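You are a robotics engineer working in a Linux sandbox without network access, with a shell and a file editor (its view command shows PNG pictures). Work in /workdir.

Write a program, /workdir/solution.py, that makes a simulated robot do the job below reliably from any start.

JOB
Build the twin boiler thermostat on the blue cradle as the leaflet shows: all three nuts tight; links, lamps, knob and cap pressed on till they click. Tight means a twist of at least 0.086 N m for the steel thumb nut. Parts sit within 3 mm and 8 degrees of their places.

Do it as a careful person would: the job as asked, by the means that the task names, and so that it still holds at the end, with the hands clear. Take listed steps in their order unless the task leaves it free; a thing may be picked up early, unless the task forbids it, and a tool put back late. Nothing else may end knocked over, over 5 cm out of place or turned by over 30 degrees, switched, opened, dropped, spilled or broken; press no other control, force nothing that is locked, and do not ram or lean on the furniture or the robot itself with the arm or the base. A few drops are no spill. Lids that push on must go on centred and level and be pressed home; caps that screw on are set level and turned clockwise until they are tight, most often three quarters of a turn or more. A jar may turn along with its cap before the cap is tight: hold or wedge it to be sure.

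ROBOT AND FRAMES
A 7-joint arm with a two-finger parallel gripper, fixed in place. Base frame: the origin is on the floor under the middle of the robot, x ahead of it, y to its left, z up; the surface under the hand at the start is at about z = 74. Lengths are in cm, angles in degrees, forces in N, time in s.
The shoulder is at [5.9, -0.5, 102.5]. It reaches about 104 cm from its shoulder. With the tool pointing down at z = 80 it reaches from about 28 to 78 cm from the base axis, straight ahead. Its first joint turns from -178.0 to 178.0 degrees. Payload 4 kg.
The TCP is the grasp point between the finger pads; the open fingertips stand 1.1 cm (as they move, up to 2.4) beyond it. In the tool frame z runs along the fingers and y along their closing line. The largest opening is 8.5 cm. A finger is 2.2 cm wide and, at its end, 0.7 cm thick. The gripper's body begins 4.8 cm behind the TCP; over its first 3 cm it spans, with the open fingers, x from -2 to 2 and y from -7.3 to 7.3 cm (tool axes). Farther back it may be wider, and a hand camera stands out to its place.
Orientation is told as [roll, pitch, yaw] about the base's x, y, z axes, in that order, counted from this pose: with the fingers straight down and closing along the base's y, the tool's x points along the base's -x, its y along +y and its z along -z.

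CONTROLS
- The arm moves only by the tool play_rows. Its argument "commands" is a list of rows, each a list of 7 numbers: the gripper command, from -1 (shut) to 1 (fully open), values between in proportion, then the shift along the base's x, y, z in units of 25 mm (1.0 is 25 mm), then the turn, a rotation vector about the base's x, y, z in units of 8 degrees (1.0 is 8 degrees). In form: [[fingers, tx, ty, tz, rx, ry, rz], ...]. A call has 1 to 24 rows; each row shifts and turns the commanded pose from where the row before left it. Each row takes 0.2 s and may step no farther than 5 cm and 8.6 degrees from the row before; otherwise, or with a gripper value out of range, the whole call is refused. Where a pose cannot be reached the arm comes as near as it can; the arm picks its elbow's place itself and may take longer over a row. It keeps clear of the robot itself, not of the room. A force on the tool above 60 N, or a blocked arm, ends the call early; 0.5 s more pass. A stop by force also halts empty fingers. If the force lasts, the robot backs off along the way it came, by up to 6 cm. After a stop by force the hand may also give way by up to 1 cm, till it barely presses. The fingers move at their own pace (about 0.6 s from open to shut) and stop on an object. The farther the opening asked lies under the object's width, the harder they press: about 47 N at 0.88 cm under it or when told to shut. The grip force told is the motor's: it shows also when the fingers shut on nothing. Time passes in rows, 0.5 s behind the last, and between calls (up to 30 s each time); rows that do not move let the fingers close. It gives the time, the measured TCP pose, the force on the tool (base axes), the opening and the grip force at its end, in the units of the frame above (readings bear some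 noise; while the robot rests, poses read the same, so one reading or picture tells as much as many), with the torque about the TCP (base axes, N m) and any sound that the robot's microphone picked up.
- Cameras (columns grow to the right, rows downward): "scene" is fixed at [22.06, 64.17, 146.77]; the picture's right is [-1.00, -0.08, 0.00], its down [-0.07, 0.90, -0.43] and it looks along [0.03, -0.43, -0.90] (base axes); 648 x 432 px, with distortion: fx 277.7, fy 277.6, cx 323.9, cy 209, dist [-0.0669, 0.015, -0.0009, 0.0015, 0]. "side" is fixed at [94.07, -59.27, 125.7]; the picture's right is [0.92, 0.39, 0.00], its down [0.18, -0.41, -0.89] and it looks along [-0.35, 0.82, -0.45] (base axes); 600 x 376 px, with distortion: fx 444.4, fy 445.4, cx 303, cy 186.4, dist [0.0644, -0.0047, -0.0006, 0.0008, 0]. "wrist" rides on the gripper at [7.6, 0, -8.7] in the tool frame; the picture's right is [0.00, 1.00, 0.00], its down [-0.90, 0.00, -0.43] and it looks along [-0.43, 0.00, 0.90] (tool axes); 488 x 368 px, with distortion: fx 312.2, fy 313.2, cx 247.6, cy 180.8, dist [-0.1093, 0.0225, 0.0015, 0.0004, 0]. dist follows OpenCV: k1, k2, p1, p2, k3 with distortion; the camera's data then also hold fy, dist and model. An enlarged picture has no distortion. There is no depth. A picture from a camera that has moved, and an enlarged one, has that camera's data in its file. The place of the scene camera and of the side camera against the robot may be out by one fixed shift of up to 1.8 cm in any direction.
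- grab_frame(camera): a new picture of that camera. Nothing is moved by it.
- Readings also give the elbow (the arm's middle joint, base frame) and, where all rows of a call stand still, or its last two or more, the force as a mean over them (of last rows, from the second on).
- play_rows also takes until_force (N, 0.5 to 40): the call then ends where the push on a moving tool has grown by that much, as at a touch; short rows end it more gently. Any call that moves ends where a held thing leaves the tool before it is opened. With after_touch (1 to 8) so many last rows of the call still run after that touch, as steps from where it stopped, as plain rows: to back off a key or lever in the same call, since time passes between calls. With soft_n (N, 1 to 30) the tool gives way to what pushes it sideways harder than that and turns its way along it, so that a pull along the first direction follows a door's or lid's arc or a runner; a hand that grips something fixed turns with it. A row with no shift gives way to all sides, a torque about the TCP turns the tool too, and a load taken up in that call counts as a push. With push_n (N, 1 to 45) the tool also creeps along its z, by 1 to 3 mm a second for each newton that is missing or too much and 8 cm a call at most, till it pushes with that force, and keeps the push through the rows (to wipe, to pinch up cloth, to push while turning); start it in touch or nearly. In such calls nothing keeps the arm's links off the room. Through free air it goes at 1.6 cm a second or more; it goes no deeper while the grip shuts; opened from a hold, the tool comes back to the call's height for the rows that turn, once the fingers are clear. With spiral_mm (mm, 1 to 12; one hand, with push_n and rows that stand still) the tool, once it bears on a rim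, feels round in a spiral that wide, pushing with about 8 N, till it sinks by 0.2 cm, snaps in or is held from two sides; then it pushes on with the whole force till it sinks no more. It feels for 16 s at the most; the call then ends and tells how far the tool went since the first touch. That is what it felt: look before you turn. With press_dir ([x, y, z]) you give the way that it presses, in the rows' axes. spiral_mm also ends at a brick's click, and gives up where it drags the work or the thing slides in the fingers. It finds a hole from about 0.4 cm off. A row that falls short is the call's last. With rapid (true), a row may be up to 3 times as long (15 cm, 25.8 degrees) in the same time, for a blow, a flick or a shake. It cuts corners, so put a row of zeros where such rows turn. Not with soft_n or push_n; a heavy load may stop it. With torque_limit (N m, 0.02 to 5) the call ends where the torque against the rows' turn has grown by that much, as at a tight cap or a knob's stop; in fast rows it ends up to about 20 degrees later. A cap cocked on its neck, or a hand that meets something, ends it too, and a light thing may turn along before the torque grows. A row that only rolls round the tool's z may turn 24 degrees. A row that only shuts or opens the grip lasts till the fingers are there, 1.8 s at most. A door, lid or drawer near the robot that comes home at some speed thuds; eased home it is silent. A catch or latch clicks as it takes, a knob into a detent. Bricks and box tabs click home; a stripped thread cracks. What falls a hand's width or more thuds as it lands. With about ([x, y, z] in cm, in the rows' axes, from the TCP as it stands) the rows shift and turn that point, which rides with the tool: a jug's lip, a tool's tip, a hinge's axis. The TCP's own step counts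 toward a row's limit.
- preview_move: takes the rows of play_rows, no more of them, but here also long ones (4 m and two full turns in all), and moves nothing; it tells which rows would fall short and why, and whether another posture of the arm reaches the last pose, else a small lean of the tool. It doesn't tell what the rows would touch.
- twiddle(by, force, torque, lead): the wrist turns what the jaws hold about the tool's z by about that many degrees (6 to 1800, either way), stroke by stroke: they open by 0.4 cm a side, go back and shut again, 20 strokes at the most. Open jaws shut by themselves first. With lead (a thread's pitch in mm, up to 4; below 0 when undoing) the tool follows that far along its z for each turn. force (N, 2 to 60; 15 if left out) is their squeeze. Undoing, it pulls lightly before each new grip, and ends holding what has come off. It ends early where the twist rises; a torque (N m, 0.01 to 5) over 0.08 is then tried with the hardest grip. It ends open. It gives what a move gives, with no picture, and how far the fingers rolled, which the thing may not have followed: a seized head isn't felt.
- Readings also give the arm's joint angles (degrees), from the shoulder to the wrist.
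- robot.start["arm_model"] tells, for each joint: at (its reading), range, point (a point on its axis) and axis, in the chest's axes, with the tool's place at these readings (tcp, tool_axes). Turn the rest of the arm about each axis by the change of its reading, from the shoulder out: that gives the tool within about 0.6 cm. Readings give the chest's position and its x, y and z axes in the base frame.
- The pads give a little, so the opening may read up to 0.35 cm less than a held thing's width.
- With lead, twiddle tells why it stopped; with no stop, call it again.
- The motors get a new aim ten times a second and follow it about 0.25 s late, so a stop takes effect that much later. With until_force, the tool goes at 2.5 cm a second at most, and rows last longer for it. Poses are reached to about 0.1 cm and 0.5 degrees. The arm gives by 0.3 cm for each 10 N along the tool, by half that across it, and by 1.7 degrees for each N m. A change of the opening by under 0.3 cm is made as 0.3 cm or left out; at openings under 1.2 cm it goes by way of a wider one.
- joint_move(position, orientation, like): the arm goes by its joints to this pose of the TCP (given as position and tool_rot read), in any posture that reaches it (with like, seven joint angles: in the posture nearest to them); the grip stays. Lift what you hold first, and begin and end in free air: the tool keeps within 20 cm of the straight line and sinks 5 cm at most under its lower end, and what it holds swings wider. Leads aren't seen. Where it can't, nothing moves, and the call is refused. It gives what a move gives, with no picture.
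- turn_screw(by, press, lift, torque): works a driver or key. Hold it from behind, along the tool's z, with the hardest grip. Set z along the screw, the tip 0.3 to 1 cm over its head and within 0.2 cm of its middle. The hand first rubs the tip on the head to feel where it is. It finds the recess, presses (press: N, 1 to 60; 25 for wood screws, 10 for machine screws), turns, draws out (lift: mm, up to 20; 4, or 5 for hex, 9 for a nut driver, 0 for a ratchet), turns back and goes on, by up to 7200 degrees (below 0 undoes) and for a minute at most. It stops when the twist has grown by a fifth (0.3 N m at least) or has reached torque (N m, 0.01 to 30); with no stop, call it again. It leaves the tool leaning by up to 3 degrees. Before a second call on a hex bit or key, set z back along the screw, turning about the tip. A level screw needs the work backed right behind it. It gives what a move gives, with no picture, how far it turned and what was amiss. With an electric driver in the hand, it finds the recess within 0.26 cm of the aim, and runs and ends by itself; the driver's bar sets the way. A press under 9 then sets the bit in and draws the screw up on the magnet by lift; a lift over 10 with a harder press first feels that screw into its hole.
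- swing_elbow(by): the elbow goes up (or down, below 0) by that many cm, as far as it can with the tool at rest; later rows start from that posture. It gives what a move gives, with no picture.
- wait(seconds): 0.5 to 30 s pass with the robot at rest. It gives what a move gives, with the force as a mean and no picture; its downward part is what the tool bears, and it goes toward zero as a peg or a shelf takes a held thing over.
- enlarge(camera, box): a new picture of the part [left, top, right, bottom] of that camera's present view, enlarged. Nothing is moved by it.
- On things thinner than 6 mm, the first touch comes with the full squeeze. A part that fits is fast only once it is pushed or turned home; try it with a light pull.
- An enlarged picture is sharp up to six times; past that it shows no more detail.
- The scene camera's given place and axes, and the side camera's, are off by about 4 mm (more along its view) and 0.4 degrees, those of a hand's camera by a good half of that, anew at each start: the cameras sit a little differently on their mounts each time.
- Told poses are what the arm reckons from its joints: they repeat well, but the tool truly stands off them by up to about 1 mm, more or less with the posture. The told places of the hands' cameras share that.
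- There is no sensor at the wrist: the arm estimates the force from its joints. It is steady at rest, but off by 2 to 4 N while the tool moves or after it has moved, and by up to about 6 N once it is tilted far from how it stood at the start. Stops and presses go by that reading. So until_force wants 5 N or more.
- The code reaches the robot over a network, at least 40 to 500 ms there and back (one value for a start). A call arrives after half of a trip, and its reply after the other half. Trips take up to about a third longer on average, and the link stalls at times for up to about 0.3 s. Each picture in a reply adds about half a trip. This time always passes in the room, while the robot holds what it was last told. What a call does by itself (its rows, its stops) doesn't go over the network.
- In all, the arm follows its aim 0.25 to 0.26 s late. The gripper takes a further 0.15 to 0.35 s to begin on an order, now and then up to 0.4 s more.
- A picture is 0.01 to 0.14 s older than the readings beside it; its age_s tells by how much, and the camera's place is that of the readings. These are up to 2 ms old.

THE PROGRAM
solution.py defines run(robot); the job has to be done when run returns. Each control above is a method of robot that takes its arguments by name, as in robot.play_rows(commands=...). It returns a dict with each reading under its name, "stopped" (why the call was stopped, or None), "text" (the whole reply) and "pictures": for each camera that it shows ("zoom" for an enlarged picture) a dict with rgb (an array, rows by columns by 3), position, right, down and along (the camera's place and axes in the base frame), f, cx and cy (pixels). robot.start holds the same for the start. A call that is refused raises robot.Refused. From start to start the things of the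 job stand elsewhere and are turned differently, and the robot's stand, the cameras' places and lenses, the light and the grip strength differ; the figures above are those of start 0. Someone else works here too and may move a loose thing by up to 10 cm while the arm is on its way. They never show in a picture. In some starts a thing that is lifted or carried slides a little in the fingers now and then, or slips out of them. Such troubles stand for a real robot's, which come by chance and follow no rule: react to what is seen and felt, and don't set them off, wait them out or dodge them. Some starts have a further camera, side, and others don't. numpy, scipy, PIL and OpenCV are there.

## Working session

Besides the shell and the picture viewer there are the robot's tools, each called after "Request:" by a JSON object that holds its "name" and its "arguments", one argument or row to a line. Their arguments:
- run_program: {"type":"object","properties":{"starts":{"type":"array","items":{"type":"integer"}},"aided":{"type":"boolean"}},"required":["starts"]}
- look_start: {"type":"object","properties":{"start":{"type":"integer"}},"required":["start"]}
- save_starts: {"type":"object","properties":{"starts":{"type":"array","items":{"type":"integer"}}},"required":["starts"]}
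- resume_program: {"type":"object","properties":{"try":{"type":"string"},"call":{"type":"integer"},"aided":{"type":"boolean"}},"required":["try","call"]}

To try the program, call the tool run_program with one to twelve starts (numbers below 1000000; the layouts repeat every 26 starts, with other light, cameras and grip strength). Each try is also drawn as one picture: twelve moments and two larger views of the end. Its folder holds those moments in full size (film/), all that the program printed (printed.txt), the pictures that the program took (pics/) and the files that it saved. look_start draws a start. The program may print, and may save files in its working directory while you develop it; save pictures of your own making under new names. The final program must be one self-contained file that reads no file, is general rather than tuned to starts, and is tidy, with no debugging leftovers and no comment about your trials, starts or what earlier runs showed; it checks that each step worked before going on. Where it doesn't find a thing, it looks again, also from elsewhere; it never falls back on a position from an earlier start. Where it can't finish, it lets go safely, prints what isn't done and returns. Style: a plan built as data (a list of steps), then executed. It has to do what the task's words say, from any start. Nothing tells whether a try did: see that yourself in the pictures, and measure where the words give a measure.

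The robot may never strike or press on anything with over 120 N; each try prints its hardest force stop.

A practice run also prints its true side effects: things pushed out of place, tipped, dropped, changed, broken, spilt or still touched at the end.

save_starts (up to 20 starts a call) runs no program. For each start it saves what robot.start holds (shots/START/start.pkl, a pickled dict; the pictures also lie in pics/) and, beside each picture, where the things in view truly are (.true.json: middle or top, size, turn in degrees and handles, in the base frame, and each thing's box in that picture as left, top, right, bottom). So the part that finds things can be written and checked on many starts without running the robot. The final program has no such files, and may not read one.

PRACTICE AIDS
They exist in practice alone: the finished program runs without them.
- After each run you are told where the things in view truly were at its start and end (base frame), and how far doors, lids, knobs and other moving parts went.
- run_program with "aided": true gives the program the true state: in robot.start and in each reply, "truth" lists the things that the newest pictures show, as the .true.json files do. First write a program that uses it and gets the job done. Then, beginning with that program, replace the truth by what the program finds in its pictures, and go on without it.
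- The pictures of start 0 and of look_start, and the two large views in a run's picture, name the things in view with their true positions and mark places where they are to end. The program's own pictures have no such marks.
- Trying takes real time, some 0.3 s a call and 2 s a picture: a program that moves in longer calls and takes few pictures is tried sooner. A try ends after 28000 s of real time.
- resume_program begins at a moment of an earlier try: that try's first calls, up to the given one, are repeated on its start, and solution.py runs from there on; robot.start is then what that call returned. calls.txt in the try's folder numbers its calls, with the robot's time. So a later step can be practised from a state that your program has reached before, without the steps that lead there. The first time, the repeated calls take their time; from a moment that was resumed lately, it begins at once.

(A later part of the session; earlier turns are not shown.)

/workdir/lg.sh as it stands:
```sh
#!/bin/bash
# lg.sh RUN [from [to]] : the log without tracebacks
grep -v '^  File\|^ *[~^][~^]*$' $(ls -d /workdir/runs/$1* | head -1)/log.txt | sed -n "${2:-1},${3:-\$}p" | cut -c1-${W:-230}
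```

View /workdir/runs/034_start30/film.png

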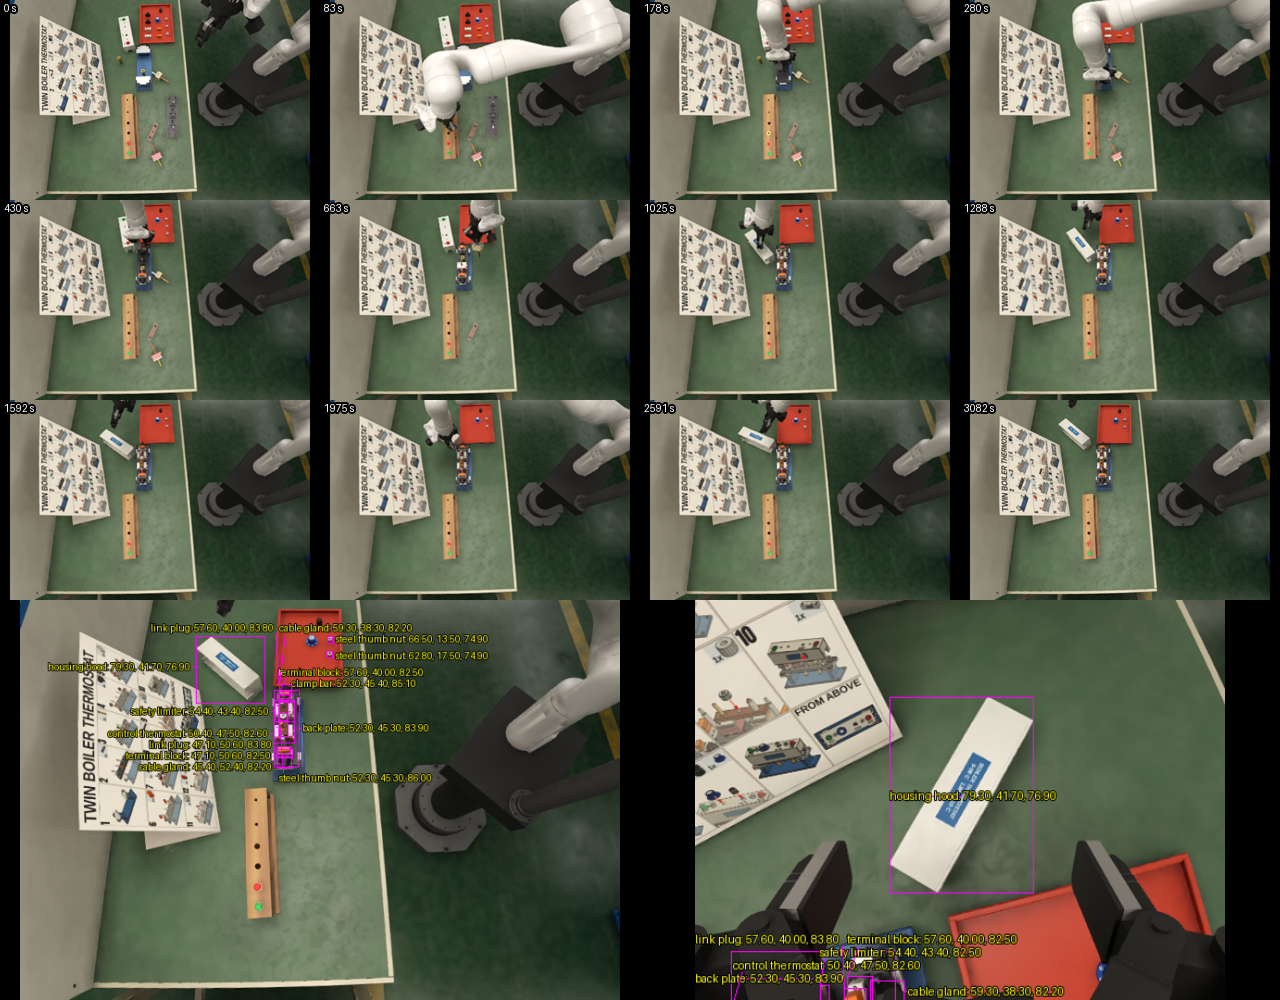

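```bash
cd /workdir && cat src/b1_parts.py src/b2_kinds.py
```

```text
# ---------------------------------------------------------------------------------------------
# The things on the bench and the hand. x runs along the cradle, z up from a thing's seat.
# ---------------------------------------------------------------------------------------------
TABLE = 74.0
BOTH = (-1, 1)
CORNERS = list(itertools.product(BOTH, BOTH))


def loft(colour, sections):
    """A solid through rectangles, given with rising z as (z, x range, y range)."""
    return Solid(colour, [block(colour, xs, ys, (z, z + 1)).rings[0] for z, xs, ys in sections])


def fingertip(opening):
    """How far the fingertips stand beyond the TCP."""
    return np.sqrt(5.75 ** 2 - (opening / 2 - 0.57) ** 2) - 3.37


def pads(opening):
    tip = fingertip(opening)
    arc = [(0.61 + 0.49 * np.cos(a), tip - 0.49 + 0.49 * np.sin(a)) for a in np.radians(range(0, 91, 30))]
    face = [(-1.1, tip - 3.75)] + [(-x, z) for x, z in arc] + arc[::-1] + [(1.1, tip - 3.75)]
    pad = Solid("dark", [[(x, opening / 2 + y, z) for x, z in face] for y in (0.02, 0.68)])
    return [pad, pad.placed(turn(Z, 180))]


def fingers(opening):
    """The fingers behind their pads, and the palm."""
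    tip, gap = fingertip(opening), opening / 2
    crank = np.radians(33.3) - np.arcsin((gap - 0.57) / 5.75)
    knee, knee_z = 3.76 + 3.17 * np.cos(crank), 3.17 * np.sin(crank) - 8.39
    finger = [loft("black", [(tip - 4.9, 1.1, (gap + 0.2, gap + 3.1)), (tip - 0.65, 0.75, (gap + 0.6, gap + 1.3))]),
              loft("black", [(-9.5, 1.95, (0.7, knee - 0.5)), (knee_z, 1.95, (0.7, knee)),
                             (tip - 3.9, 1.45, (gap + 0.15, gap + 2.7))])]
    palm = loft("black", [(-10.4, 1.95, 4.2), (-7.2, 1.95, 4.2), (-4.85, 1.9, 1.8)])
    return finger + [s.placed(turn(Z, 180)) for s in finger] + [palm]


WRIST = [rod("black", [(4.5, -35), (4.5, -14), (4.0, -10.2)], sides=10),
         block("black", (-5.4, -2.9), 1.7, (-12.3, -8.4)), block("white", (0, 8), 4.6, (-17.2, -13.4)),
         loft("black", [(-13.0, (3, 8), 1.0), (-10.3, (6.2, 10.0), 2.4), (-8.2, (7.7, 8.9), 2.4)])]


@functools.lru_cache(maxsize=None)
def hand_shape(opening, with_pads=True, with_wrist=True):
    return Shape(fingers(opening) + pads(opening) * with_pads + WRIST * with_wrist)


def cradle_shape():
    solids = [block("blue", 12.02, 4.04, (0, 0.8), 0.12)]
    for s in BOTH:
        solids += [block("blue", (8.0 * s, 9.25 * s), 3.0, (0.7, 5.48)),
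                   block("white", (6.68 * s, 10.87 * s), 3.55, (5.43, 6.2))]
    for s, t in CORNERS:
        solids += [block("black", (10.3 * s, 10.86 * s), (1.57 * t, 3.56 * t), (6.18, 6.88)),
                   block("black", (8.94 * s, 10.4 * s), (2.98 * t, 3.56 * t), (6.18, 6.88))]
    return Shape(solids)


def rack_shape():
    walls = [block("wood", (x - 0.5, x + 0.5), 2.55, (0.3, 5.4)) for x in (-13.9, -5.7, 13.9)]
    holes = [(-12, 0.51), (-8, 0.51), (-3.6, 0.62), (0.8, 0.62), (5.8, 0.34), (11.6, 0.34)]
    return Shape([block("wood", 14.42, 2.6, (5.3, 6.18)), block("wood", 14.4, 3.5, (0, 0.4))],
                 [mark(circle(r, 6.18, (x, 0))) for x, r in holes], walls)


def tray_shape():
    return Shape([block("red", 14.43, 9.93, (0, 0.4))]
                 + [block("red", 14.43, (9.08 * s, 9.93 * s), (0.3, 1.35)) for s in BOTH]
                 + [block("red", (13.6 * s, 14.43 * s), 9.93, (0.3, 1.35)) for s in BOTH])


def leaflet_shape():
    return Shape([block("white", 20.9, (0, 0.3), (0, 30.0)).placed(turn(X, -30)),
                  block("white", 20.9, (0.2, 19.0), (0, 0.2))])


def stud(x, radius, shoulder, top):
    return [rod("steel", [(radius, 0.9), (radius, shoulder)], (x, 0), 16),
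            rod("steel", [(0.247, shoulder - 0.1), (0.247, top - 0.148), (0.153, top)], (x, 0), 16)]


def plate_shape():
    low = [block("dark", (x * s - 0.12, x * s + 0.12), 1.5, (0.9, 2.2)) for x in (1.03, 4.77) for s in BOTH]
    for s, t in CORNERS:
        low += [block("dark", (6.54 * s, 8.54 * s), (1.35 * t, 2.11 * t), (0.9, 1.48)),
                block("dark", (8.835 * s, 9.635 * s), (1.24 * t, 1.86 * t), (0.9, 2.4))]
    return Shape([block("dark", 10.17, 2.888, (0, 0.972))] + stud(0, 0.357, 4.4, 6.105)
                 + stud(-5.71, 0.4, 6.2, 7.4) + stud(5.71, 0.4, 6.2, 7.4),
                 [mark(circle(0.683, 0.972, (2.9 * s, 0))) for s in BOTH], low)


def sleeve_shape():
    return Shape([rod("brass", [(0.5, 0), (0.59, 0.12), (0.59, 5.3)]),
                  rod("brass", [(0.993, 5.2), (0.993, 6.04), (0.948, 6.08)], sides=6)],
                 [mark(circle(0.507, 6.08, sides=6))])


def gland_shape():
    round_parts = [rod("black", [(0.534, -0.666), (0.688, -0.52), (0.688, 0)]),
                   rod("black", [(1.163, 0), (1.163, 0.952)], sides=6, phase=30),
                   rod("black", [(0.895, 0.5), (0.895, 1.642), (0.743, 1.932), (0.38, 2.052)])]
    level = shift(z=1) @ turn(Y, 90)
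    return Shape([block("black", 0.145, 1.493, (0, 2.0), 0.05)] + [s.placed(level) for s in round_parts],
                 [mark(apply(level, circle(0.38, 2.052, sides=14)), X)])


def terminal_shape():
    pins = [rod("brass", [(0.2, 1.0), (0.2, 2.49), (0.11, 2.6)], (0, 0.7 * s), 14) for s in BOTH]
    ports = [mark(apply(shift(0.708 * s, y, 0.99) @ turn(Y, 90), circle(0.25, 0, sides=14)), s * X)
             for s in BOTH for y in (-1.1, 0, 1.1)]
    return Shape([block("white", 0.708, 1.806, (0, 1.8), 0.1)] + pins,
                 ports + [mark(circle(0.186, 1.8, (0, 1.5 * s), 14)) for s in BOTH])


def thermostat_shape(colour, stem):
    return Shape([block(colour, 1.7, 2.1, (0, 2.2), 0.11), block("steel", 1.5, 2.15, (2.2, 2.6), 0.04),
                  rod("copper", [(0.18, -4.95), (0.295, -4.8), (0.295, 0.1)], sides=16)] + stem)


def hood_shape():
    holes = [(-8.2, 0.51), (-5.7, 0.29), (-2.9, 0.38), (2.9, 0.568), (5.7, 0.29), (8.2, 0.51)]
    label = [(-3.9, -2.9, 1.7), (3.9, -2.9, 1.7), (3.9, -2.9, 3.87), (-3.9, -2.9, 3.87)]
    rings = [rod(colour, [(1.14, 5.58), (1.14, 5.602)], (x, 0)) for colour, x in (("green", -8.2), ("red", 8.2))]
    mouth = [(9.9, 2.6, 0), (-9.9, 2.6, 0), (-9.9, -2.6, 0), (9.9, -2.6, 0)]
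    return Shape([block("white", 10.2, 2.9, (0, 5.6))] + rings,
                 [mark(circle(r, 5.602, (x, 0))) for x, r in holes] + [mark(label, -Y), mark(mouth, -Z)])


def lamp_shape(colour):
    return Shape([rod(colour, [(0.747, 0.33), (0.747, 1.19), (0.502, 1.44)]), rod("steel", [(0.75, 0), (0.75, 0.33)]),
                  rod("black", [(0.385, -1.07), (0.486, -0.97), (0.486, 0.1)])], [mark(circle(0.502, 1.44))])


def link_shape():
    def rectangle(x, y, z, along=0.0):
        return [(x, along + y, z), (-x, along + y, z), (-x, along - y, z), (x, along - y, z)]

    return Shape([loft("orange", [(0, 0.54, 1.3), (1.47, 0.54, 1.3), (1.53, 0.48, 1.24)])],
                 [seam(rectangle(0.54, 1.3, 0.913))] + [mark(rectangle(0.22, 0.22, 0, 0.7 * s), -Z) for s in BOTH])


SHAPES = {
    "bench": Shape([block("bench", 60, (0, 70), (-3, 0))]),
    "cradle": cradle_shape(), "rack": rack_shape(), "tray": tray_shape(), "leaflet": leaflet_shape(),
    "plate": plate_shape(), "sleeve": sleeve_shape(), "gland": gland_shape(), "terminal": terminal_shape(),
    "link": link_shape(),
    "control": thermostat_shape("pink", [rod("brass", [(0.5, 2), (0.5, 3.42), (0.44, 3.48)]),
                                         rod("brass", [(0.3, 2), (0.3, 5.93), (0.2, 6.05)], sides=16)]),
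    "limiter": thermostat_shape("cream", [rod("steel", [(0.5, 2), (0.5, 5.4), (0.44, 5.46)]),
                                          rod("red", [(0.224, 5), (0.224, 5.93)], sides=14)]),
    "bar": Shape([block("brown", 4.4, 1.0, (0, 0.79))],
                 [mark(circle(r, z, (x, 0)), s * Z) for x, r in ((-2.9, 0.574), (0, 0.293), (2.9, 0.574))
                  for z, s in ((0, -1), (0.79, 1))]),
    "nut": Shape([rod("steel", [(0.71, 0), (0.765, 0.06), (0.765, 0.98)])],
                 [mark(circle(0.28, 0.98, sides=14)), mark(circle(0.28, 0, sides=14), -Z)]),
    "hood": hood_shape(), "green lamp": lamp_shape("green"), "red lamp": lamp_shape("red"),
    "knob": Shape([rod("navy", [(1.8, 0), (1.8, 0.247)], sides=28), rod("navy", [(1.19, 0.1), (1.19, 1.77), (1.0, 1.93)]),
                   rod("white", [(0.805, 1.91), (0.805, 1.932)])]),
    "cap": Shape([rod("black", [(0.885, 0), (0.885, 1.62), (0.692, 1.89)])],
                 [mark(circle(0.692, 1.89)), mark(circle(0.523, 0), -Z), seam(circle(0.885, 1.286))]),
}


# A pinch closes along an axis of the thing, at that width, on a face or a line. The face is the
# ranges of x, y and z that the pads may touch. Without an axis it closes from any side.
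Pinch = namedtuple("Pinch", "axis width face")


def pinch(axis, width, xs=0.0, ys=0.0, zs=0.0):
    return Pinch(axis, width, np.array([r if np.ndim(r) else (-r, r) for r in (xs, ys, zs)], float))


def thermostat_pinches(stem):
    return [pinch(Y, 4.25, xs=1.5, zs=(0.2, 2.6)), pinch(X, 3.4, ys=1.9, zs=(0.2, 2.1)), stem]


# The fold is how often a thing looks the same in a turn about its z; a round thing has 0.
# Decks are the heights on it at which other things may lie. A dial is round, but keeps its turn.
# Turned over, a thing looks plainly different, or "nearly" or "wholly" alike but does not fit so,
# or is "the same".
Kind = namedtuple("Kind", "count fold pinches decks dial turned_over", defaults=[(), (), False, None])
KINDS = {
    "bench": Kind(1, 1, decks=[0.0]), "cradle": Kind(1, 2, decks=[0.8, 6.2]), "tray": Kind(1, 2, decks=[0.4]),
    "rack": Kind(1, 1, decks=[6.18]), "leaflet": Kind(1, 1),
    "hood": Kind(1, 1, [pinch(Y, 5.8, xs=10, zs=(0, 5.6))], [5.6]),
    "plate": Kind(1, 2, [pinch(Y, 5.78, xs=10, zs=(0, 0.97))], [0.97]),
    "control": Kind(1, 2, thermostat_pinches(pinch(None, 0.6, zs=(3.5, 5.9))), [2.6]),
    "limiter": Kind(1, 2, thermostat_pinches(pinch(None, 1.0, zs=(2.6, 5.4))), [2.6]),
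    "bar": Kind(1, 2, [pinch(Y, 2.0, xs=4.4, zs=(0, 0.79)), pinch(Z, 0.79, 4.4, 1.0, (0.4, 0.4))], [0.79],
                turned_over="the same"),
    "sleeve": Kind(2, 6, [pinch(Y, 1.72, xs=0.5, zs=(5.2, 6.05)), pinch(None, 1.18, zs=(0.2, 5.2))]),
    "knob": Kind(1, 0, [pinch(None, 2.38, zs=(0.25, 1.77)), pinch(None, 3.6, zs=(0, 0.25))], dial=True),
    "link": Kind(2, 2, [pinch(Y, 2.6, xs=0.55, zs=(0, 1.47)), pinch(X, 1.11, ys=1.3, zs=(0, 1.47))], [1.53],
                 turned_over="nearly"),
    "terminal": Kind(2, 2, [pinch(Y, 3.61, xs=0.6, zs=(0.1, 1.7)), pinch(X, 1.42, ys=1.7, zs=(0.1, 1.7))], [1.8]),
    "gland": Kind(2, 1, [pinch(Y, 2.98, xs=0.15, zs=(0, 2.0)), pinch(X, 2.7, (0.7, 0.7), 0.4, (0.6, 1.4)),
                         pinch(Z, 2.0, (-0.1, 0.95), 0.55, (1.0, 1.0))], [2.0], turned_over="the same"),
    "green lamp": Kind(1, 0, [pinch(None, 1.49, zs=(0.1, 1.19))]),
    "red lamp": Kind(1, 0, [pinch(None, 1.49, zs=(0.1, 1.19))]),
    "cap": Kind(1, 0, [pinch(None, 1.77, zs=(0, 1.62))], turned_over="nearly"),
    "nut": Kind(3, 0, [pinch(None, 1.58, zs=(0.04, 0.94))], turned_over="wholly"),
}
RACK_HOLES = {"green lamp": [(-12, 6.18)], "red lamp": [(-8, 6.18)], "sleeve": [(-3.6, 0.98), (0.8, 0.98)],
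              "control": [(5.8, 6.18), (11.6, 6.18)], "limiter": [(5.8, 6.18), (11.6, 6.18)]}


class Thing:
    def __init__(self, name, at):
        self.name, self.kind, self.shape, self.pose = name, KINDS[name], SHAPES[name], at
        self.built_in = self.examined = self.tumbled = False
        self.refusals = self.turnings = 0
        self.shunned, self.put_down, self.dragged_from = [], [], []

    @property
    def middle(self):
        return apply(self.pose, self.shape.middle)

    @property
    def decks(self):
        """The heights at which something may lie on this thing; a small, loose one bears nothing."""
        return [self.pose[2, 3] + z for z in self.kind.decks if self.built_in or self.shape.radius > 8]


def bodies(things, without=()):
    """The shapes and poses of what stands on the bench, which is always the first of the things."""
    return [(thing.shape, thing.pose) for thing in things[1:] if thing not in without]


def inland(points, things):
    """How far points lie inside the edges of the bench."""
    bench = things[0]
    points = apply(inv(bench.pose), points)
    return np.minimum(points - bench.shape.low, bench.shape.high - points)[..., :2].min(-1)


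@functools.lru_cache(maxsize=None)
def mass_centre(name):
    solids = SHAPES[name].solids
    return np.average([s.points.mean(0) for s in solids], 0, [ConvexHull(s.points).volume for s in solids])


Rest = namedtuple("Rest", "pose steadiness")


def same_side_up(name, A, B):
    fold = KINDS[name].fold or 72
    return max(apply(turn(Z, 360 * k / fold), A[2, :3]) @ B[2, :3] for k in range(fold)) > 0.985


@functools.lru_cache(maxsize=None)
def rests(name):
    """The ways a thing lies on a level top, each with the angle by which it must lean to fall."""
    kind, hull, centre = KINDS[name], ConvexHull(SHAPES[name].points), mass_centre(name)
    found = []
    for plane in sorted(hull.equations, key=lambda plane: plane[2]):
        up = -plane[:3]
        T = shift(z=-plane[3]) @ spun(np.eye(4), swing(up, Z), np.zeros(3))
        if any(same_side_up(name, T, rest.pose) for rest in found):
            continue
        points, (x, y, z) = apply(T, hull.points), apply(T, centre)
        foot = points[points[:, 2] < 0.03, :2].astype(np.float32)
        steadiness = np.degrees(np.arctan2(cv2.pointPolygonTest(cv2.convexHull(foot), (x, y), True), z))
        if steadiness > 5 and (up[2] > -0.1 or kind.turned_over != "the same"):
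            found.append(Rest(T if kind.fold else like(name, T, T), steadiness))
    return found if kind.pinches else found[:1]


@functools.lru_cache(maxsize=None)
def twins(name):
    """The turns about its z that make no difference to a thing."""
    count = 1 if KINDS[name].dial else KINDS[name].fold or 24
    return np.array([turn(Z, 360 * k / count) for k in range(count)])


def overturn(name):
    """The turn, in a thing's own frame, that swaps its top and its underside."""
    return shift(z=SHAPES[name].high[2]) @ turn(X, 180)


def like(name, T, model):
    """Of the poses that look like T, the one that is turned most like the model.

    A round thing that lies on its side has its y level.
    """
    if {"the same": T[2, 2] < -0.2, "wholly": T[:3, 2] @ model[:3, 2] < 0}.get(KINDS[name].turned_over):
        T = T @ overturn(name)
    fold, x = KINDS[name].fold, T[:3, :3].T @ model[:3, :2]
    spin = heading([x[0, 0] + x[1, 1], x[1, 0] - x[0, 1]] if fold or abs(T[2, 2]) > 0.7 else T[2, :2])
    return T @ turn(Z, spin - wrap(spin, 360 / fold) if fold else spin)


def lowest(shape, T):
    return apply(T, shape.points)[:, 2].min()


def levelled(name, T, things):
    """T laid exactly as the thing rests, if it nearly lies so on the bench or on another thing."""
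    shape = SHAPES[name]
    middle = apply(T, shape.middle)
    ups = [apply(turn(Z, a), up) for up in [Z] + [rest.pose[2, :3] for rest in rests(name)]
           for a in np.arange(0, 360, 360 / (KINDS[name].fold or 360))]
    up = T[:3, :3] @ max(ups, key=lambda up: up @ T[2, :3])
    flat = spun(T, swing(up, Z), middle)
    for dock in (t.pose @ shift(x, 0, z) for t in things if t.name == "rack" for x, z in RACK_HOLES.get(name, ())):
        if distance(dock, T) < 1 and T[2, 2] > 0.997:
            return moved(flat, (dock[2, 3] - flat[2, 3]) * Z)
    levels = [TABLE] + [z for t in things[1:] for z in t.decks
                        if (np.abs(apply(inv(t.pose), middle)) < t.shape.high)[:2].all()]
    drops = [z - level for level in levels for z in (lowest(shape, flat), flat[2, 3])[:1 + (flat[2, 2] > 0.999)]]
    drop = min(drops, key=abs)
    return moved(flat, -drop * Z) if abs(drop) < 0.5 and angle(up, Z) < 2 + 3 / shape.radius else None
```

```bash
cd /workdir && grep -n "DROP\|find hood" runs/034_start32/log.txt | cut -c1-150 | head -12; grep -n "DROP\|find hood" runs/034_start33/log.txt | cut -c1-150 | head -12; grep -n "find hood" runs/034_start31/log.txt | cut -c1-150 | head; cat dev/off.py; cat dev/flip_t.py
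```

```text
15:  find hood (False,) [0.81, 0.81, 0.66] [85.69 10.38 76.84] [-0.  0.  1.]
521:DROP 7 23 [77.16 10.03 95.88]
532:find hood (True,) [0.15, 0.12, 0.11] [33.66  9.39 83.5 ] [0.95 0.2  0.25]
542:find hood (True,) [0.79, 0.68, 0.67] [78.25 14.62 76.79] [-0.  0.  1.]
546:find hood (True,) [0.87, 0.87, 0.87] [78.22 14.63 76.88] [0. 0. 1.]
571:DROP 11 22 [64.6  15.56 95.91]
582:find hood (True,) [0.24, 0.19, 0.18] [33.52 10.04 84.52] [-0.97  0.03 -0.23]
592:find hood (True,) [0.63, 0.63, 0.58] [82.46 -1.68 77.43] [-0.02  1.    0.01]
596:find hood (True,) [0.87, 0.86, 0.74] [82.28 -1.47 77.63] [-0.01  1.    0.01]
624:find hood (True,) [0.63, 0.63, 0.62] [80.5   0.84 76.92] [-0. -0. -1.]
647:find hood (True,) [0.93, 0.93, 0.92] [86.11  3.36 76.87] [-0.  0. -1.]
676:find hood (True,) [0.88, 0.86, 0.86] [85.6   4.   76.81] [ 0. -0. -1.]
15:  find hood (False,) [0.87, 0.79, 0.79] [75.15 31.69 76.64] [ 0.01 -0.    1.  ]
698:DROP 3 18 [73.51 31.68 90.67]
710:find hood (True,) [0.51, 0.49, 0.46] [57.34 12.43 84.56] [-0.78  0.42 -0.46]
721:find hood (True,) [0.63, 0.63, 0.61] [65.89  9.81 77.99] [-0.   -0.94  0.34]
728:find hood (True,) [0.6, 0.57, 0.47] [65.2  10.95 76.12] [0.01 1.   0.02]
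763:find hood (True,) [0.62, 0.62, 0.62] [66.13 11.11 77.09] [0.01 1.   0.  ]
788:find hood (True,) [0.61, 0.6, 0.6] [63.55 11.66 76.91] [0.01 1.   0.01]
811:find hood (True,) [0.86, 0.86, 0.86] [63.45 12.85 77.28] [ 0.  0. -1.]
837:DROP 28 34 [30.51 50.64 99.03]
848:find hood (True,) [0.68, 0.68, 0.63] [30.55 31.92 76.9 ] [-0.01 -0.    1.  ]
853:find hood (True,) [0.79, 0.79, 0.79] [30.47 31.8  76.91] [-0. -0.  1.]
928:DROP 10 20 [54.27 27.62 91.77]
15:  find hood (False,) [0.79, 0.78, 0.66] [55.86 49.49 76.91] [0.01 0.01 1.  ]
870:find hood (True,) [0.9, 0.85, 0.83] [55.01 50.34 77.01] [-0.   -0.02  1.  ]
874:find hood (True,) [0.87, 0.87, 0.87] [55.02 50.38 76.87] [ 0. -0.  1.]
"""Offline: load a state into a Builder without robot."""
import sys, pickle, glob, types, numpy as np
np.set_printoptions(precision=2, suppress=True, linewidth=200)
src = ''.join(open(f).read() for f in sorted(glob.glob('/workdir/src/*.py')))
exec(compile(src, 'src', 'exec'))
def load(run, k):
    S = pickle.load(open(glob.glob('/workdir/runs/%s*/state_%s.pkl' % (run, k))[0], 'rb'))
    robot = types.SimpleNamespace(start=dict(S['reply'], pictures={'wrist': S['eye']['lens']}), Refused=RuntimeError)
    b = Builder(robot); vars(b.eye).update(S['eye']); b.arm.aim, b.arm.opening = S['aim'], S['opening']
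    for d in S['things']:
        t = Thing(d['name'], d['pose']); vars(t).update({k: v for k, v in d.items() if v is not None}); t.examined = True; b.things.append(t)
    b.built = {k: b.things[i] for k, i in S['built'].items()}
    return b
def seat_of(b, k):
    s = PLAN[k]; return Place(s.seat, s.stroke, LEAN[s.finish], b.built[s.holder], SWEEP * (s.finish == 'screw'))
"""Offline: every kind in every rest -> how many takes to the seat?"""
exec(open('/workdir/dev/off.py').read())
import time
def scene(k, run='026_start4'):
    b = load(run, 1)
    for s in PLAN[1:k]:
        t = b.loose(s.part)[0]; t.pose = b.built[s.holder].pose @ s.seat; t.built_in = True; b.built[s.label] = t
    return b
def play(b, k, th, verbose=False):
    seat = seat_of(b, k); out = []
    for n in range(6):
        g, w = b.choose_grip(th, seat, b.things)
        if g is None: return out + ['NOGRIP']
        b.hold = Hold(th, g, w); place, T = b.choose_place(seat); b.hold = None
        out.append('%.1f:%d>%d%s' % (w, angle((th.pose @ g)[:3, 2], -Z), angle((T @ g)[:3, 2], -Z), 'S' if place is seat else 'R' if place.holder else '(%d)' % angle(T[:3, 2], Z)))
        if place is seat: return out
        th.pose = T; th.put_down.append(T)
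    return out + ['LOOP']
if __name__ == '__main__':
    for k in map(int, sys.argv[1:]):
        name = PLAN[k].part
        for r in rests(name):
            for (x, y), yaw in (((50, 33), 20), ((42, 57), 140), ((30, 56), 260)):
                b = scene(k); th = b.loose(name)[0]; T = turn(Z, yaw) @ r.pose; th.pose = moved(T, [x, y, TABLE] - apply(T, th.shape.middle) * [1, 1, 0])
                t = time.time(); print(name, r.pose[2, :3], 'st%.0f' % r.steadiness, *play(b, k, th), '%.0fs' % (time.time() - t), flush=True)
```

```bash
cd /workdir && W=150 ./lg.sh 034_start32 594 760 | sed 's/^ *//; s/ e \[[^]]*\]//' | grep -v "^f[0-9]" | head -90
```

```text
> examine hood (1072s)
#440 play 8  t920 [77.41, -1.57, 95.8] F [-2.3, 0.1, -1.6] w 8.53 0.0 j3 -34 
find hood (True,) [0.87, 0.86, 0.74] [82.28 -1.47 77.63] [-0.01  1.    0.01]
#442 play 5  t925 [79.83, -1.35, 92.64] F [-1.0, 1.2, -0.9] w 8.53 0.0 j3 -33 
> carry hood (1083s)
> take hood (1083s)
> make_room hood (1083s)
> drag hood (1083s)
#444 play 7  t940 [90.07, 4.54, 87.32] F [-1.0, 3.0, -2.8] w 3.04 0.1 j3 -29 
#446 play 2  t942 [90.05, 4.52, 87.35] F [-1.1, 3.0, -2.8] w 0.0 33.1 j3 -29 
#447 play 4  t944 [90.07, 4.46, 83.5] F [-0.6, 2.0, 0.9] w 0.0 33.0 j3 -30 
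#448 play 11 {'until_force': 7} t947 [90.11, 4.47, 82.47] F [-1.4, 2.0, -1.2] w 0.0 32.9 j3 -28 stopped in row 11: TOUCH
#449 play 2 {'push_n': 8, 'press_dir': [0, 0, -1]} t948 [90.21, 4.4, 82.43] F [-3.0, 0.8, 5.2] w 0.0 33.5 j3 -28 
#450 play 24 {'push_n': 8, 'press_dir': [0, 0, -1]} t954 [80.34, 10.17, 76.59] F [4.8, -3.1, 9.4] w 0.0 33.1 j3 -12 
#451 play 6 {'push_n': 8, 'press_dir': [0, 0, -1]} t956 [77.85, 11.6, 76.6] F [5.1, -3.8, 7.5] w 0.0 33.0 j3 -8 
#452 play 1  t957 [77.17, 11.98, 78.36] F [-1.0, 2.0, -1.4] w 0.0 32.5 j3 -11 
> examine hood (1124s)
#453 play 10  t960 [77.2, -1.39, 96.27] F [-1.4, 1.3, -1.5] w 0.0 32.7 j3 -31 
#454 play 2  t962 [77.21, -1.38, 96.28] F [-1.2, 1.4, -1.5] w 8.48 0.1 j3 -31 
find hood (True,) [0.63, 0.63, 0.62] [80.5   0.84 76.92] [-0. -0. -1.]
#456 play 7  t967 [79.4, 0.88, 92.46] F [0.5, 1.1, -2.0] w 8.48 0.1 j3 -30 
> make_room hood (1143s)
> drag hood (1152s)
#458 play 6  t999 [71.99, 0.4, 86.61] F [-0.5, 2.2, 0.3] w 4.0 0.1 j3 -25 
> examine hood (1201s)
#460 play 6  t1002 [75.43, 2.97, 95.53] F [0.5, 0.4, -4.3] w 4.0 0.1 j3 -32 
#461 play 2  t1004 [75.43, 2.98, 95.5] F [0.6, 0.5, -3.9] w 8.53 0.2 j3 -32 
find hood (True,) [0.93, 0.93, 0.92] [86.11  3.36 76.87] [-0.  0. -1.]
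#463 play 6  t1008 [78.46, 3.15, 90.8] F [0.2, 1.7, -1.1] w 8.53 0.1 j3 -23 
> make_room hood (1219s)
> drag hood (1219s)
#465 play 9  t1039 [84.25, 3.11, 86.9] F [-1.6, 1.4, -1.0] w 4.0 0.1 j3 -42 
#467 play 4  t1041 [84.21, 3.08, 83.1] F [-0.4, -0.2, -0.6] w 4.0 0.1 j3 -41 
#468 play 11 {'until_force': 7} t1044 [84.24, 3.09, 82.02] F [-0.2, 2.7, 2.4] w 4.0 0.1 j3 -43 stopped in row 9: TOUCH
#469 play 2 {'push_n': 8, 'press_dir': [0, 0, -1]} t1045 [84.24, 3.11, 81.59] F [-0.3, 1.9, 1.7] w 4.0 0.5 j3 -43 
#470 play 4 {'push_n': 8, 'press_dir': [0, 0, -1]} t1047 [83.33, 4.69, 81.29] F [1.9, -0.1, 4.7] w 4.08 0.1 j3 -42 
#471 play 1  t1048 [83.26, 4.79, 83.9] F [0.2, 2.1, -1.1] w 4.0 0.0 j3 -42 
> examine hood (1268s)
#472 play 8  t1050 [80.08, 4.66, 95.03] F [-1.6, 2.4, -2.5] w 4.0 0.2 j3 -32 
#473 play 2  t1052 [80.08, 4.65, 95.02] F [-1.7, 2.2, -2.5] w 8.48 0.0 j3 -32 
find hood (True,) [0.88, 0.86, 0.86] [85.6   4.   76.81] [ 0. -0. -1.]
#475 play 7  t1057 [77.99, 3.56, 90.76] F [-0.3, 1.6, -3.7] w 8.48 0.0 j3 -26 
> make_room hood (1296s)
> drag hood (1296s)
#477 play 21  t1090 [80.7, 4.88, 86.8] F [0.3, 0.4, -1.1] w 4.03 0.1 j3 -8 
#479 play 4  t1092 [80.67, 4.85, 83.07] F [-1.7, 3.6, 0.0] w 4.03 0.0 j3 -10 
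#480 play 11 {'until_force': 7} t1095 [80.78, 4.82, 81.86] F [-0.5, 1.5, 1.0] w 4.03 0.5 j3 -10 stopped in row 11: TOUCH
#481 play 2 {'push_n': 8, 'press_dir': [0, 0, -1]} t1096 [80.78, 4.86, 81.81] F [-0.4, 1.8, 5.5] w 4.03 0.0 j3 -10 
#482 play 10 {'push_n': 8, 'press_dir': [0, 0, -1]} t1099 [85.42, 6.51, 81.81] F [-5.5, -0.1, 6.7] w 4.08 1.7 j3 -8 
#483 play 1  t1100 [85.42, 6.54, 83.94] F [-1.6, 1.5, -1.3] w 4.03 0.1 j3 -8 
> examine hood (1346s)
#484 play 21  t1105 [85.25, 5.3, 95.13] F [-0.5, 3.2, -2.8] w 4.03 0.1 j3 -18 
#485 play 2  t1107 [85.25, 5.31, 95.13] F [-0.2, 3.1, -3.0] w 8.53 0.0 j3 -18 
find hood (True,) [0.88, 0.88, 0.87] [90.07  5.52 76.83] [ 0. -0. -1.]
#487 play 7  t1112 [82.46, 5.03, 90.87] F [1.3, 1.0, -1.6] w 8.53 0.1 j3 -16 
> make_room hood (1376s)
> drag hood (1376s)
#489 play 22  t1144 [88.13, -1.24, 80.52] F [0.2, 2.5, -3.2] w 0.0 35.4 j3 -17 
#490 play 10 {'until_force': 9} t1147 [90.9, 0.42, 76.75] F [1.2, 0.9, -4.4] w 0.0 35.1 j3 -15 
#491 play 5 {'until_force': 12} t1149 [90.51, 2.39, 76.77] F [-0.4, 0.7, -3.8] w 0.0 35.3 j3 -14 
#492 play 5  t1151 [87.76, 0.51, 80.58] F [-1.1, 0.2, -2.4] w 0.0 35.6 j3 -17 
> examine hood (1431s)
#493 play 24  t1156 [85.0, 7.02, 95.15] F [-1.1, 1.3, -1.2] w 0.0 35.4 j3 -18 
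#494 play 1  t1158 [85.0, 7.02, 95.17] F [-0.8, 1.5, -1.4] w 0.0 35.1 j3 -18 
#495 play 2  t1160 [85.0, 7.02, 95.16] F [-1.1, 1.3, -1.3] w 8.48 0.0 j3 -18 
find hood (True,) [0.87, 0.87, 0.86] [89.92  7.2  76.82] [ 0.  0. -1.]
#497 play 7  t1164 [82.3, 6.52, 90.77] F [-0.3, 1.4, -3.2] w 8.48 0.1 j3 -14 
> make_room hood (1457s)
> drag hood (1457s)
#499 play 8  t1192 [88.13, 6.77, 86.91] F [-2.0, 2.5, -1.4] w 4.03 0.1 j3 -34 
#501 play 4  t1194 [87.72, 6.78, 83.14] F [-1.5, 2.6, -1.9] w 4.03 0.1 j3 -33 
#502 play 11 {'until_force': 7} t1197 [87.83, 6.74, 81.45] F [-2.8, 2.0, 3.3] w 4.0 0.0 j3 -33 
#503 play 1  t1198 [87.8, 6.79, 84.11] F [-1.0, 1.2, -0.4] w 4.03 0.0 j3 -33 
> examine hood (1503s)
#504 play 8  t1200 [84.83, 6.8, 95.15] F [-0.6, 0.5, -1.3] w 4.03 0.0 j3 -22 
#505 play 2  t1202 [84.81, 6.72, 95.09] F [-0.6, 0.2, -2.3] w 8.53 0.1 j3 -21 
find hood (True,) [0.88, 0.88, 0.87] [89.86  6.98 76.81] [ 0.  0. -1.]
#507 play 7  t1207 [82.3, 6.36, 90.77] F [-0.4, 0.0, -4.3] w 8.53 0.0 j3 -16 
```

View /workdir/runs/034_start33/film.png

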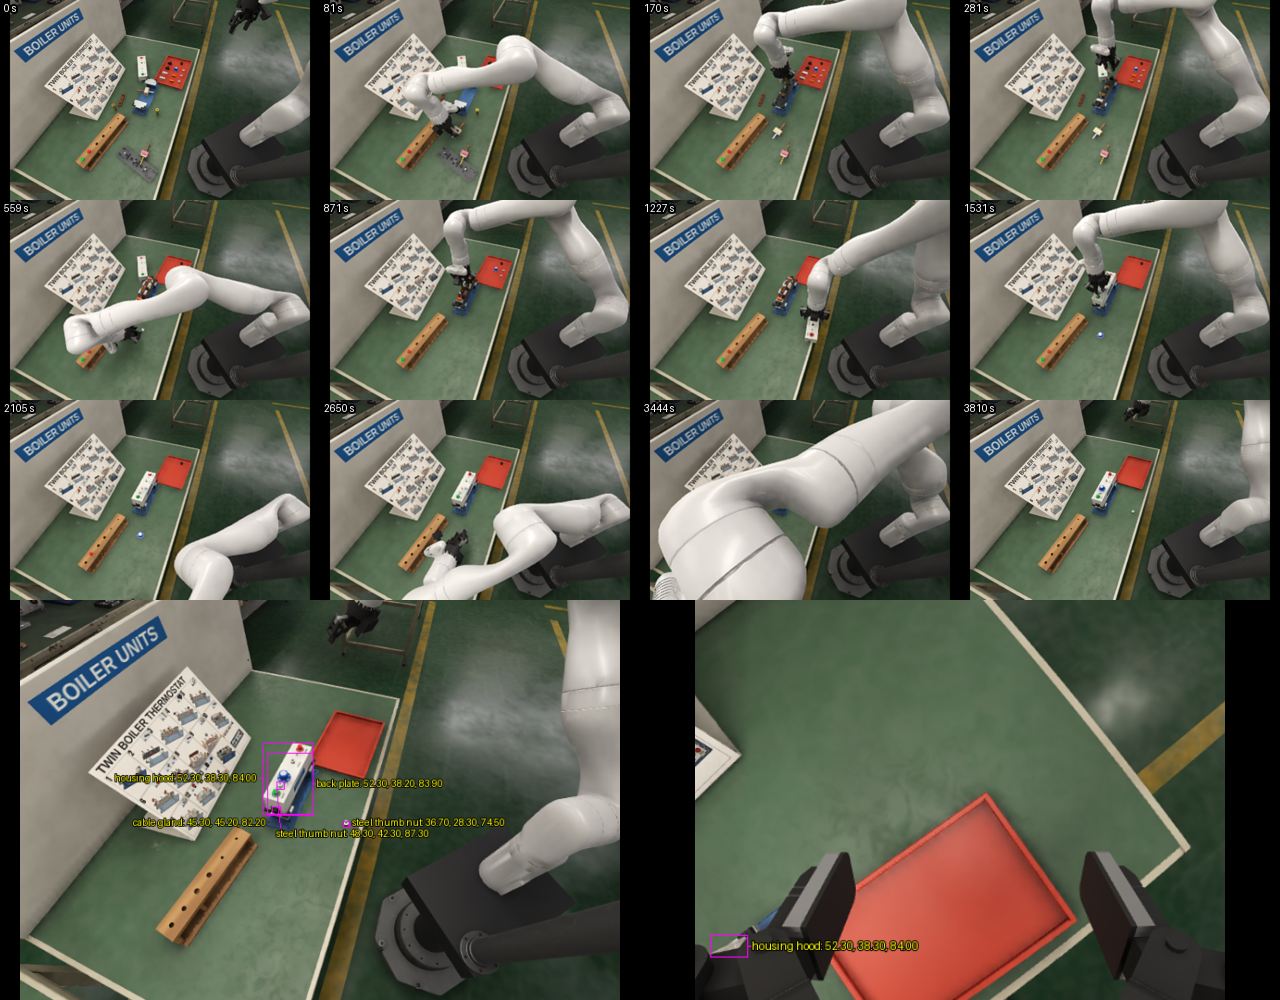

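```bash
cd /workdir && grep -n "find nut\|stock:\|STATE\|DROP\|> examine nut\|> take nut\|! examine\|> make_room\|> carry" runs/034_start33/log.txt | awk -F: '$1>680 && $1<1330' | sed 's/  */ /g' | cut -c1-150 | head -90; ls runs/034_start33/stock*
```

```text
685:STATE 13 call 468
687:> carry hood (1149s)
698:DROP 3 18 [73.51 31.68 90.67]
711:find nut (True,) []
712:stock: dropped ['nut'] missing ['nut']
723:find nut (True,) [0.59, 0.59, 0.59] [61.05 4.22 74.86] [-0. -0. -1.]
724:find nut (True,) [0.18, 0.16] [48.93 39.86 85.8 ] [0. 0. 1.]
725:stock: dropped ['knob', 'nut', 'hood'] missing ['nut']
744:> examine nut (1244s)
746:find nut (True,) [0.67, 0.67, 0.67] [60.91 4.25 74.81] [-0. 0. -1.]
752:> carry hood (1249s)
754:> make_room hood (1268s)
775:> make_room hood (1516s)
798:> make_room hood (1701s)
837:DROP 28 34 [30.51 50.64 99.03]
849:find nut (True,) [0.48, 0.45, 0.4] [24.01 32.96 80.62] [ 0.89 -0.08 -0.45]
850:stock: dropped [] missing []
859:> examine nut (1980s)
861:find nut (True,) []
862:! examine the nut is not where it was
865:find nut (True,) [0.3, 0.25, 0.23] [44.5 41.12 80.94] [ 0.95 0.05 -0.3 ]
866:stock: dropped [] missing ['nut']
875:find nut (True,) [0.59, 0.56, 0.55] [56.1 10.21 74.94] [-0.01 0. 1. ]
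876:stock: dropped [] missing []
877:> examine nut (2016s)
879:find nut (True,) [0.65, 0.65, 0.63] [55.85 10.18 74.85] [-0.01 -0. 1. ]
885:> carry hood (2025s)
914:STATE 14 call 638
916:> carry nut (2067s)
917:> take nut (2067s)
928:DROP 10 20 [54.27 27.62 91.77]
939:find nut (True,) [0.78, 0.78, 0.68] [55.04 27.93 74.43] [-0. 0. 1.]
940:stock: dropped [] missing []
941:> examine nut (2091s)
943:find nut (True,) [0.75, 0.74, 0.46] [54.86 27.94 74.42] [0. 0. 1.]
949:> carry nut (2097s)
950:> take nut (2097s)
963:DROP 37 41 [47.32 41.83 95.76]
974:find nut (True,) [0.24, 0.23, 0.22] [35.65 22.53 74.82] [ 0.86 -0.19 -0.47]
975:stock: dropped [] missing ['nut']
984:find nut (True,) [0.29, 0.24, 0.24] [34.77 23.37 74.8 ] [ 0.9 -0.19 -0.38]
985:stock: dropped [] missing ['nut']
986:> carry nut (2154s)
987:> take nut (2154s)
988:> make_room nut (2154s)
989:> carry knob (2155s)
1073:STATE 15 call 773
1084:find nut (True,) [0.26, 0.25, 0.23] [44.65 41.68 80.91] [ 1. -0. 0.01]
1085:stock: dropped [] missing ['nut']
1096:find nut (True,) [0.29, 0.26, 0.25] [37.25 20.28 74.85] [ 1. -0. -0.]
1097:stock: dropped [] missing ['nut']
1108:find nut (True,) [0.26, 0.21, 0.18] [34.8 23.34 74.83] [ 0.91 -0.17 -0.37]
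1109:stock: dropped [] missing ['nut']
1120:find nut (True,) [0.26, 0.24, 0.23] [40.08 17.8 74.8 ] [ 1. -0. -0.]
1121:stock: dropped [] missing ['nut']
1132:find nut (True,) [0.23, 0.22, 0.21] [37.6 20.55 74.94] [0.93 0.17 0.33]
1133:stock: dropped [] missing ['nut']
1144:find nut (True,) [0.27, 0.25, 0.25] [34.94 23.2 74.8 ] [ 0.89 0.29 -0.36]
1145:stock: dropped [] missing ['nut']
1156:find nut (True,) [0.24, 0.2, 0.19] [39.84 18.19 74.74] [ 0.92 -0.17 -0.36]
1157:stock: dropped [] missing ['nut']
1168:find nut (True,) [0.27, 0.25, 0.23] [44.61 41.71 80.92] [ 1. -0. 0.01]
1169:stock: dropped [] missing ['nut']
1180:find nut (True,) [0.25, 0.22, 0.21] [34.76 23.41 74.78] [ 0.91 -0.19 -0.38]
1181:stock: dropped [] missing ['nut']
1192:find nut (True,) [0.19, 0.17, 0.15] [39.7 18.42 74.82] [0.93 0.14 0.35]
1193:stock: dropped [] missing ['nut']
1204:find nut (True,) [0.19, 0.19, 0.19] [10.82 80.12 75.53] [ 0.97 -0.04 -0.25]
1205:stock: dropped [] missing ['nut']
1216:find nut (True,) [0.26, 0.24, 0.24] [34.99 23.15 74.87] [ 0.94 -0.06 0.33]
1217:stock: dropped [] missing ['nut']
1220:STATE 16 call 1110
1222:> carry green lamp (2816s)
1234:DROP 1 19 [29.23 74.67 90.82]
1246:stock: dropped [] missing []
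1250:! examine the green lamp is not where it was
1254:stock: dropped [] missing ['green lamp']
1264:stock: dropped [] missing []
1274:> carry green lamp (2871s)
1276:> make_room green lamp (2871s)
1295:> make_room green lamp (2938s)
1305:! examine the green lamp is not where it was
1314:stock: dropped ['red lamp'] missing []
runs/034_start33/stock1026.pkl
runs/034_start33/stock1054.pkl
runs/034_start33/stock1082.pkl
runs/034_start33/stock1110.pkl
runs/034_start33/stock1126.pkl
runs/034_start33/stock1132.pkl
runs/034_start33/stock1160.pkl
runs/034_start33/stock1189.pkl
runs/034_start33/stock1212.pkl
runs/034_start33/stock1266.pkl
runs/034_start33/stock1285.pkl
runs/034_start33/stock1313.pkl
runs/034_start33/stock1341.pkl
runs/034_start33/stock1409.pkl
runs/034_start33/stock1437.pkl
runs/034_start33/stock1457.pkl
runs/034_start33/stock1825.pkl
runs/034_start33/stock1845.pkl
runs/034_start33/stock1851.pkl
runs/034_start33/stock1879.pkl
runs/034_start33/stock1885.pkl
runs/034_start33/stock1913.pkl
runs/034_start33/stock1941.pkl
runs/034_start33/stock1947.pkl
runs/034_start33/stock1975.pkl
runs/034_start33/stock2003.pkl
runs/034_start33/stock2009.pkl
runs/034_start33/stock2037.pkl
runs/034_start33/stock2065.pkl
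runs/034_start33/stock2093.pkl
runs/034_start33/stock2099.pkl
runs/034_start33/stock2127.pkl
runs/034_start33/stock2133.pkl
runs/034_start33/stock2161.pkl
runs/034_start33/stock2189.pkl
runs/034_start33/stock2217.pkl
runs/034_start33/stock2245.pkl
runs/034_start33/stock2251.pkl
runs/034_start33/stock2279.pkl
runs/034_start33/stock2307.pkl
runs/034_start33/stock2313.pkl
runs/034_start33/stock2341.pkl
runs/034_start33/stock2369.pkl
runs/034_start33/stock319.pkl
runs/034_start33/stock484.pkl
runs/034_start33/stock512.pkl
runs/034_start33/stock575.pkl
runs/034_start33/stock585.pkl
runs/034_start33/stock613.pkl
runs/034_start33/stock654.pkl
runs/034_start33/stock676.pkl
runs/034_start33/stock704.pkl
runs/034_start33/stock802.pkl
runs/034_start33/stock830.pkl
runs/034_start33/stock858.pkl
runs/034_start33/stock886.pkl
runs/034_start33/stock914.pkl
runs/034_start33/stock942.pkl
runs/034_start33/stock970.pkl
runs/034_start33/stock998.pkl
```

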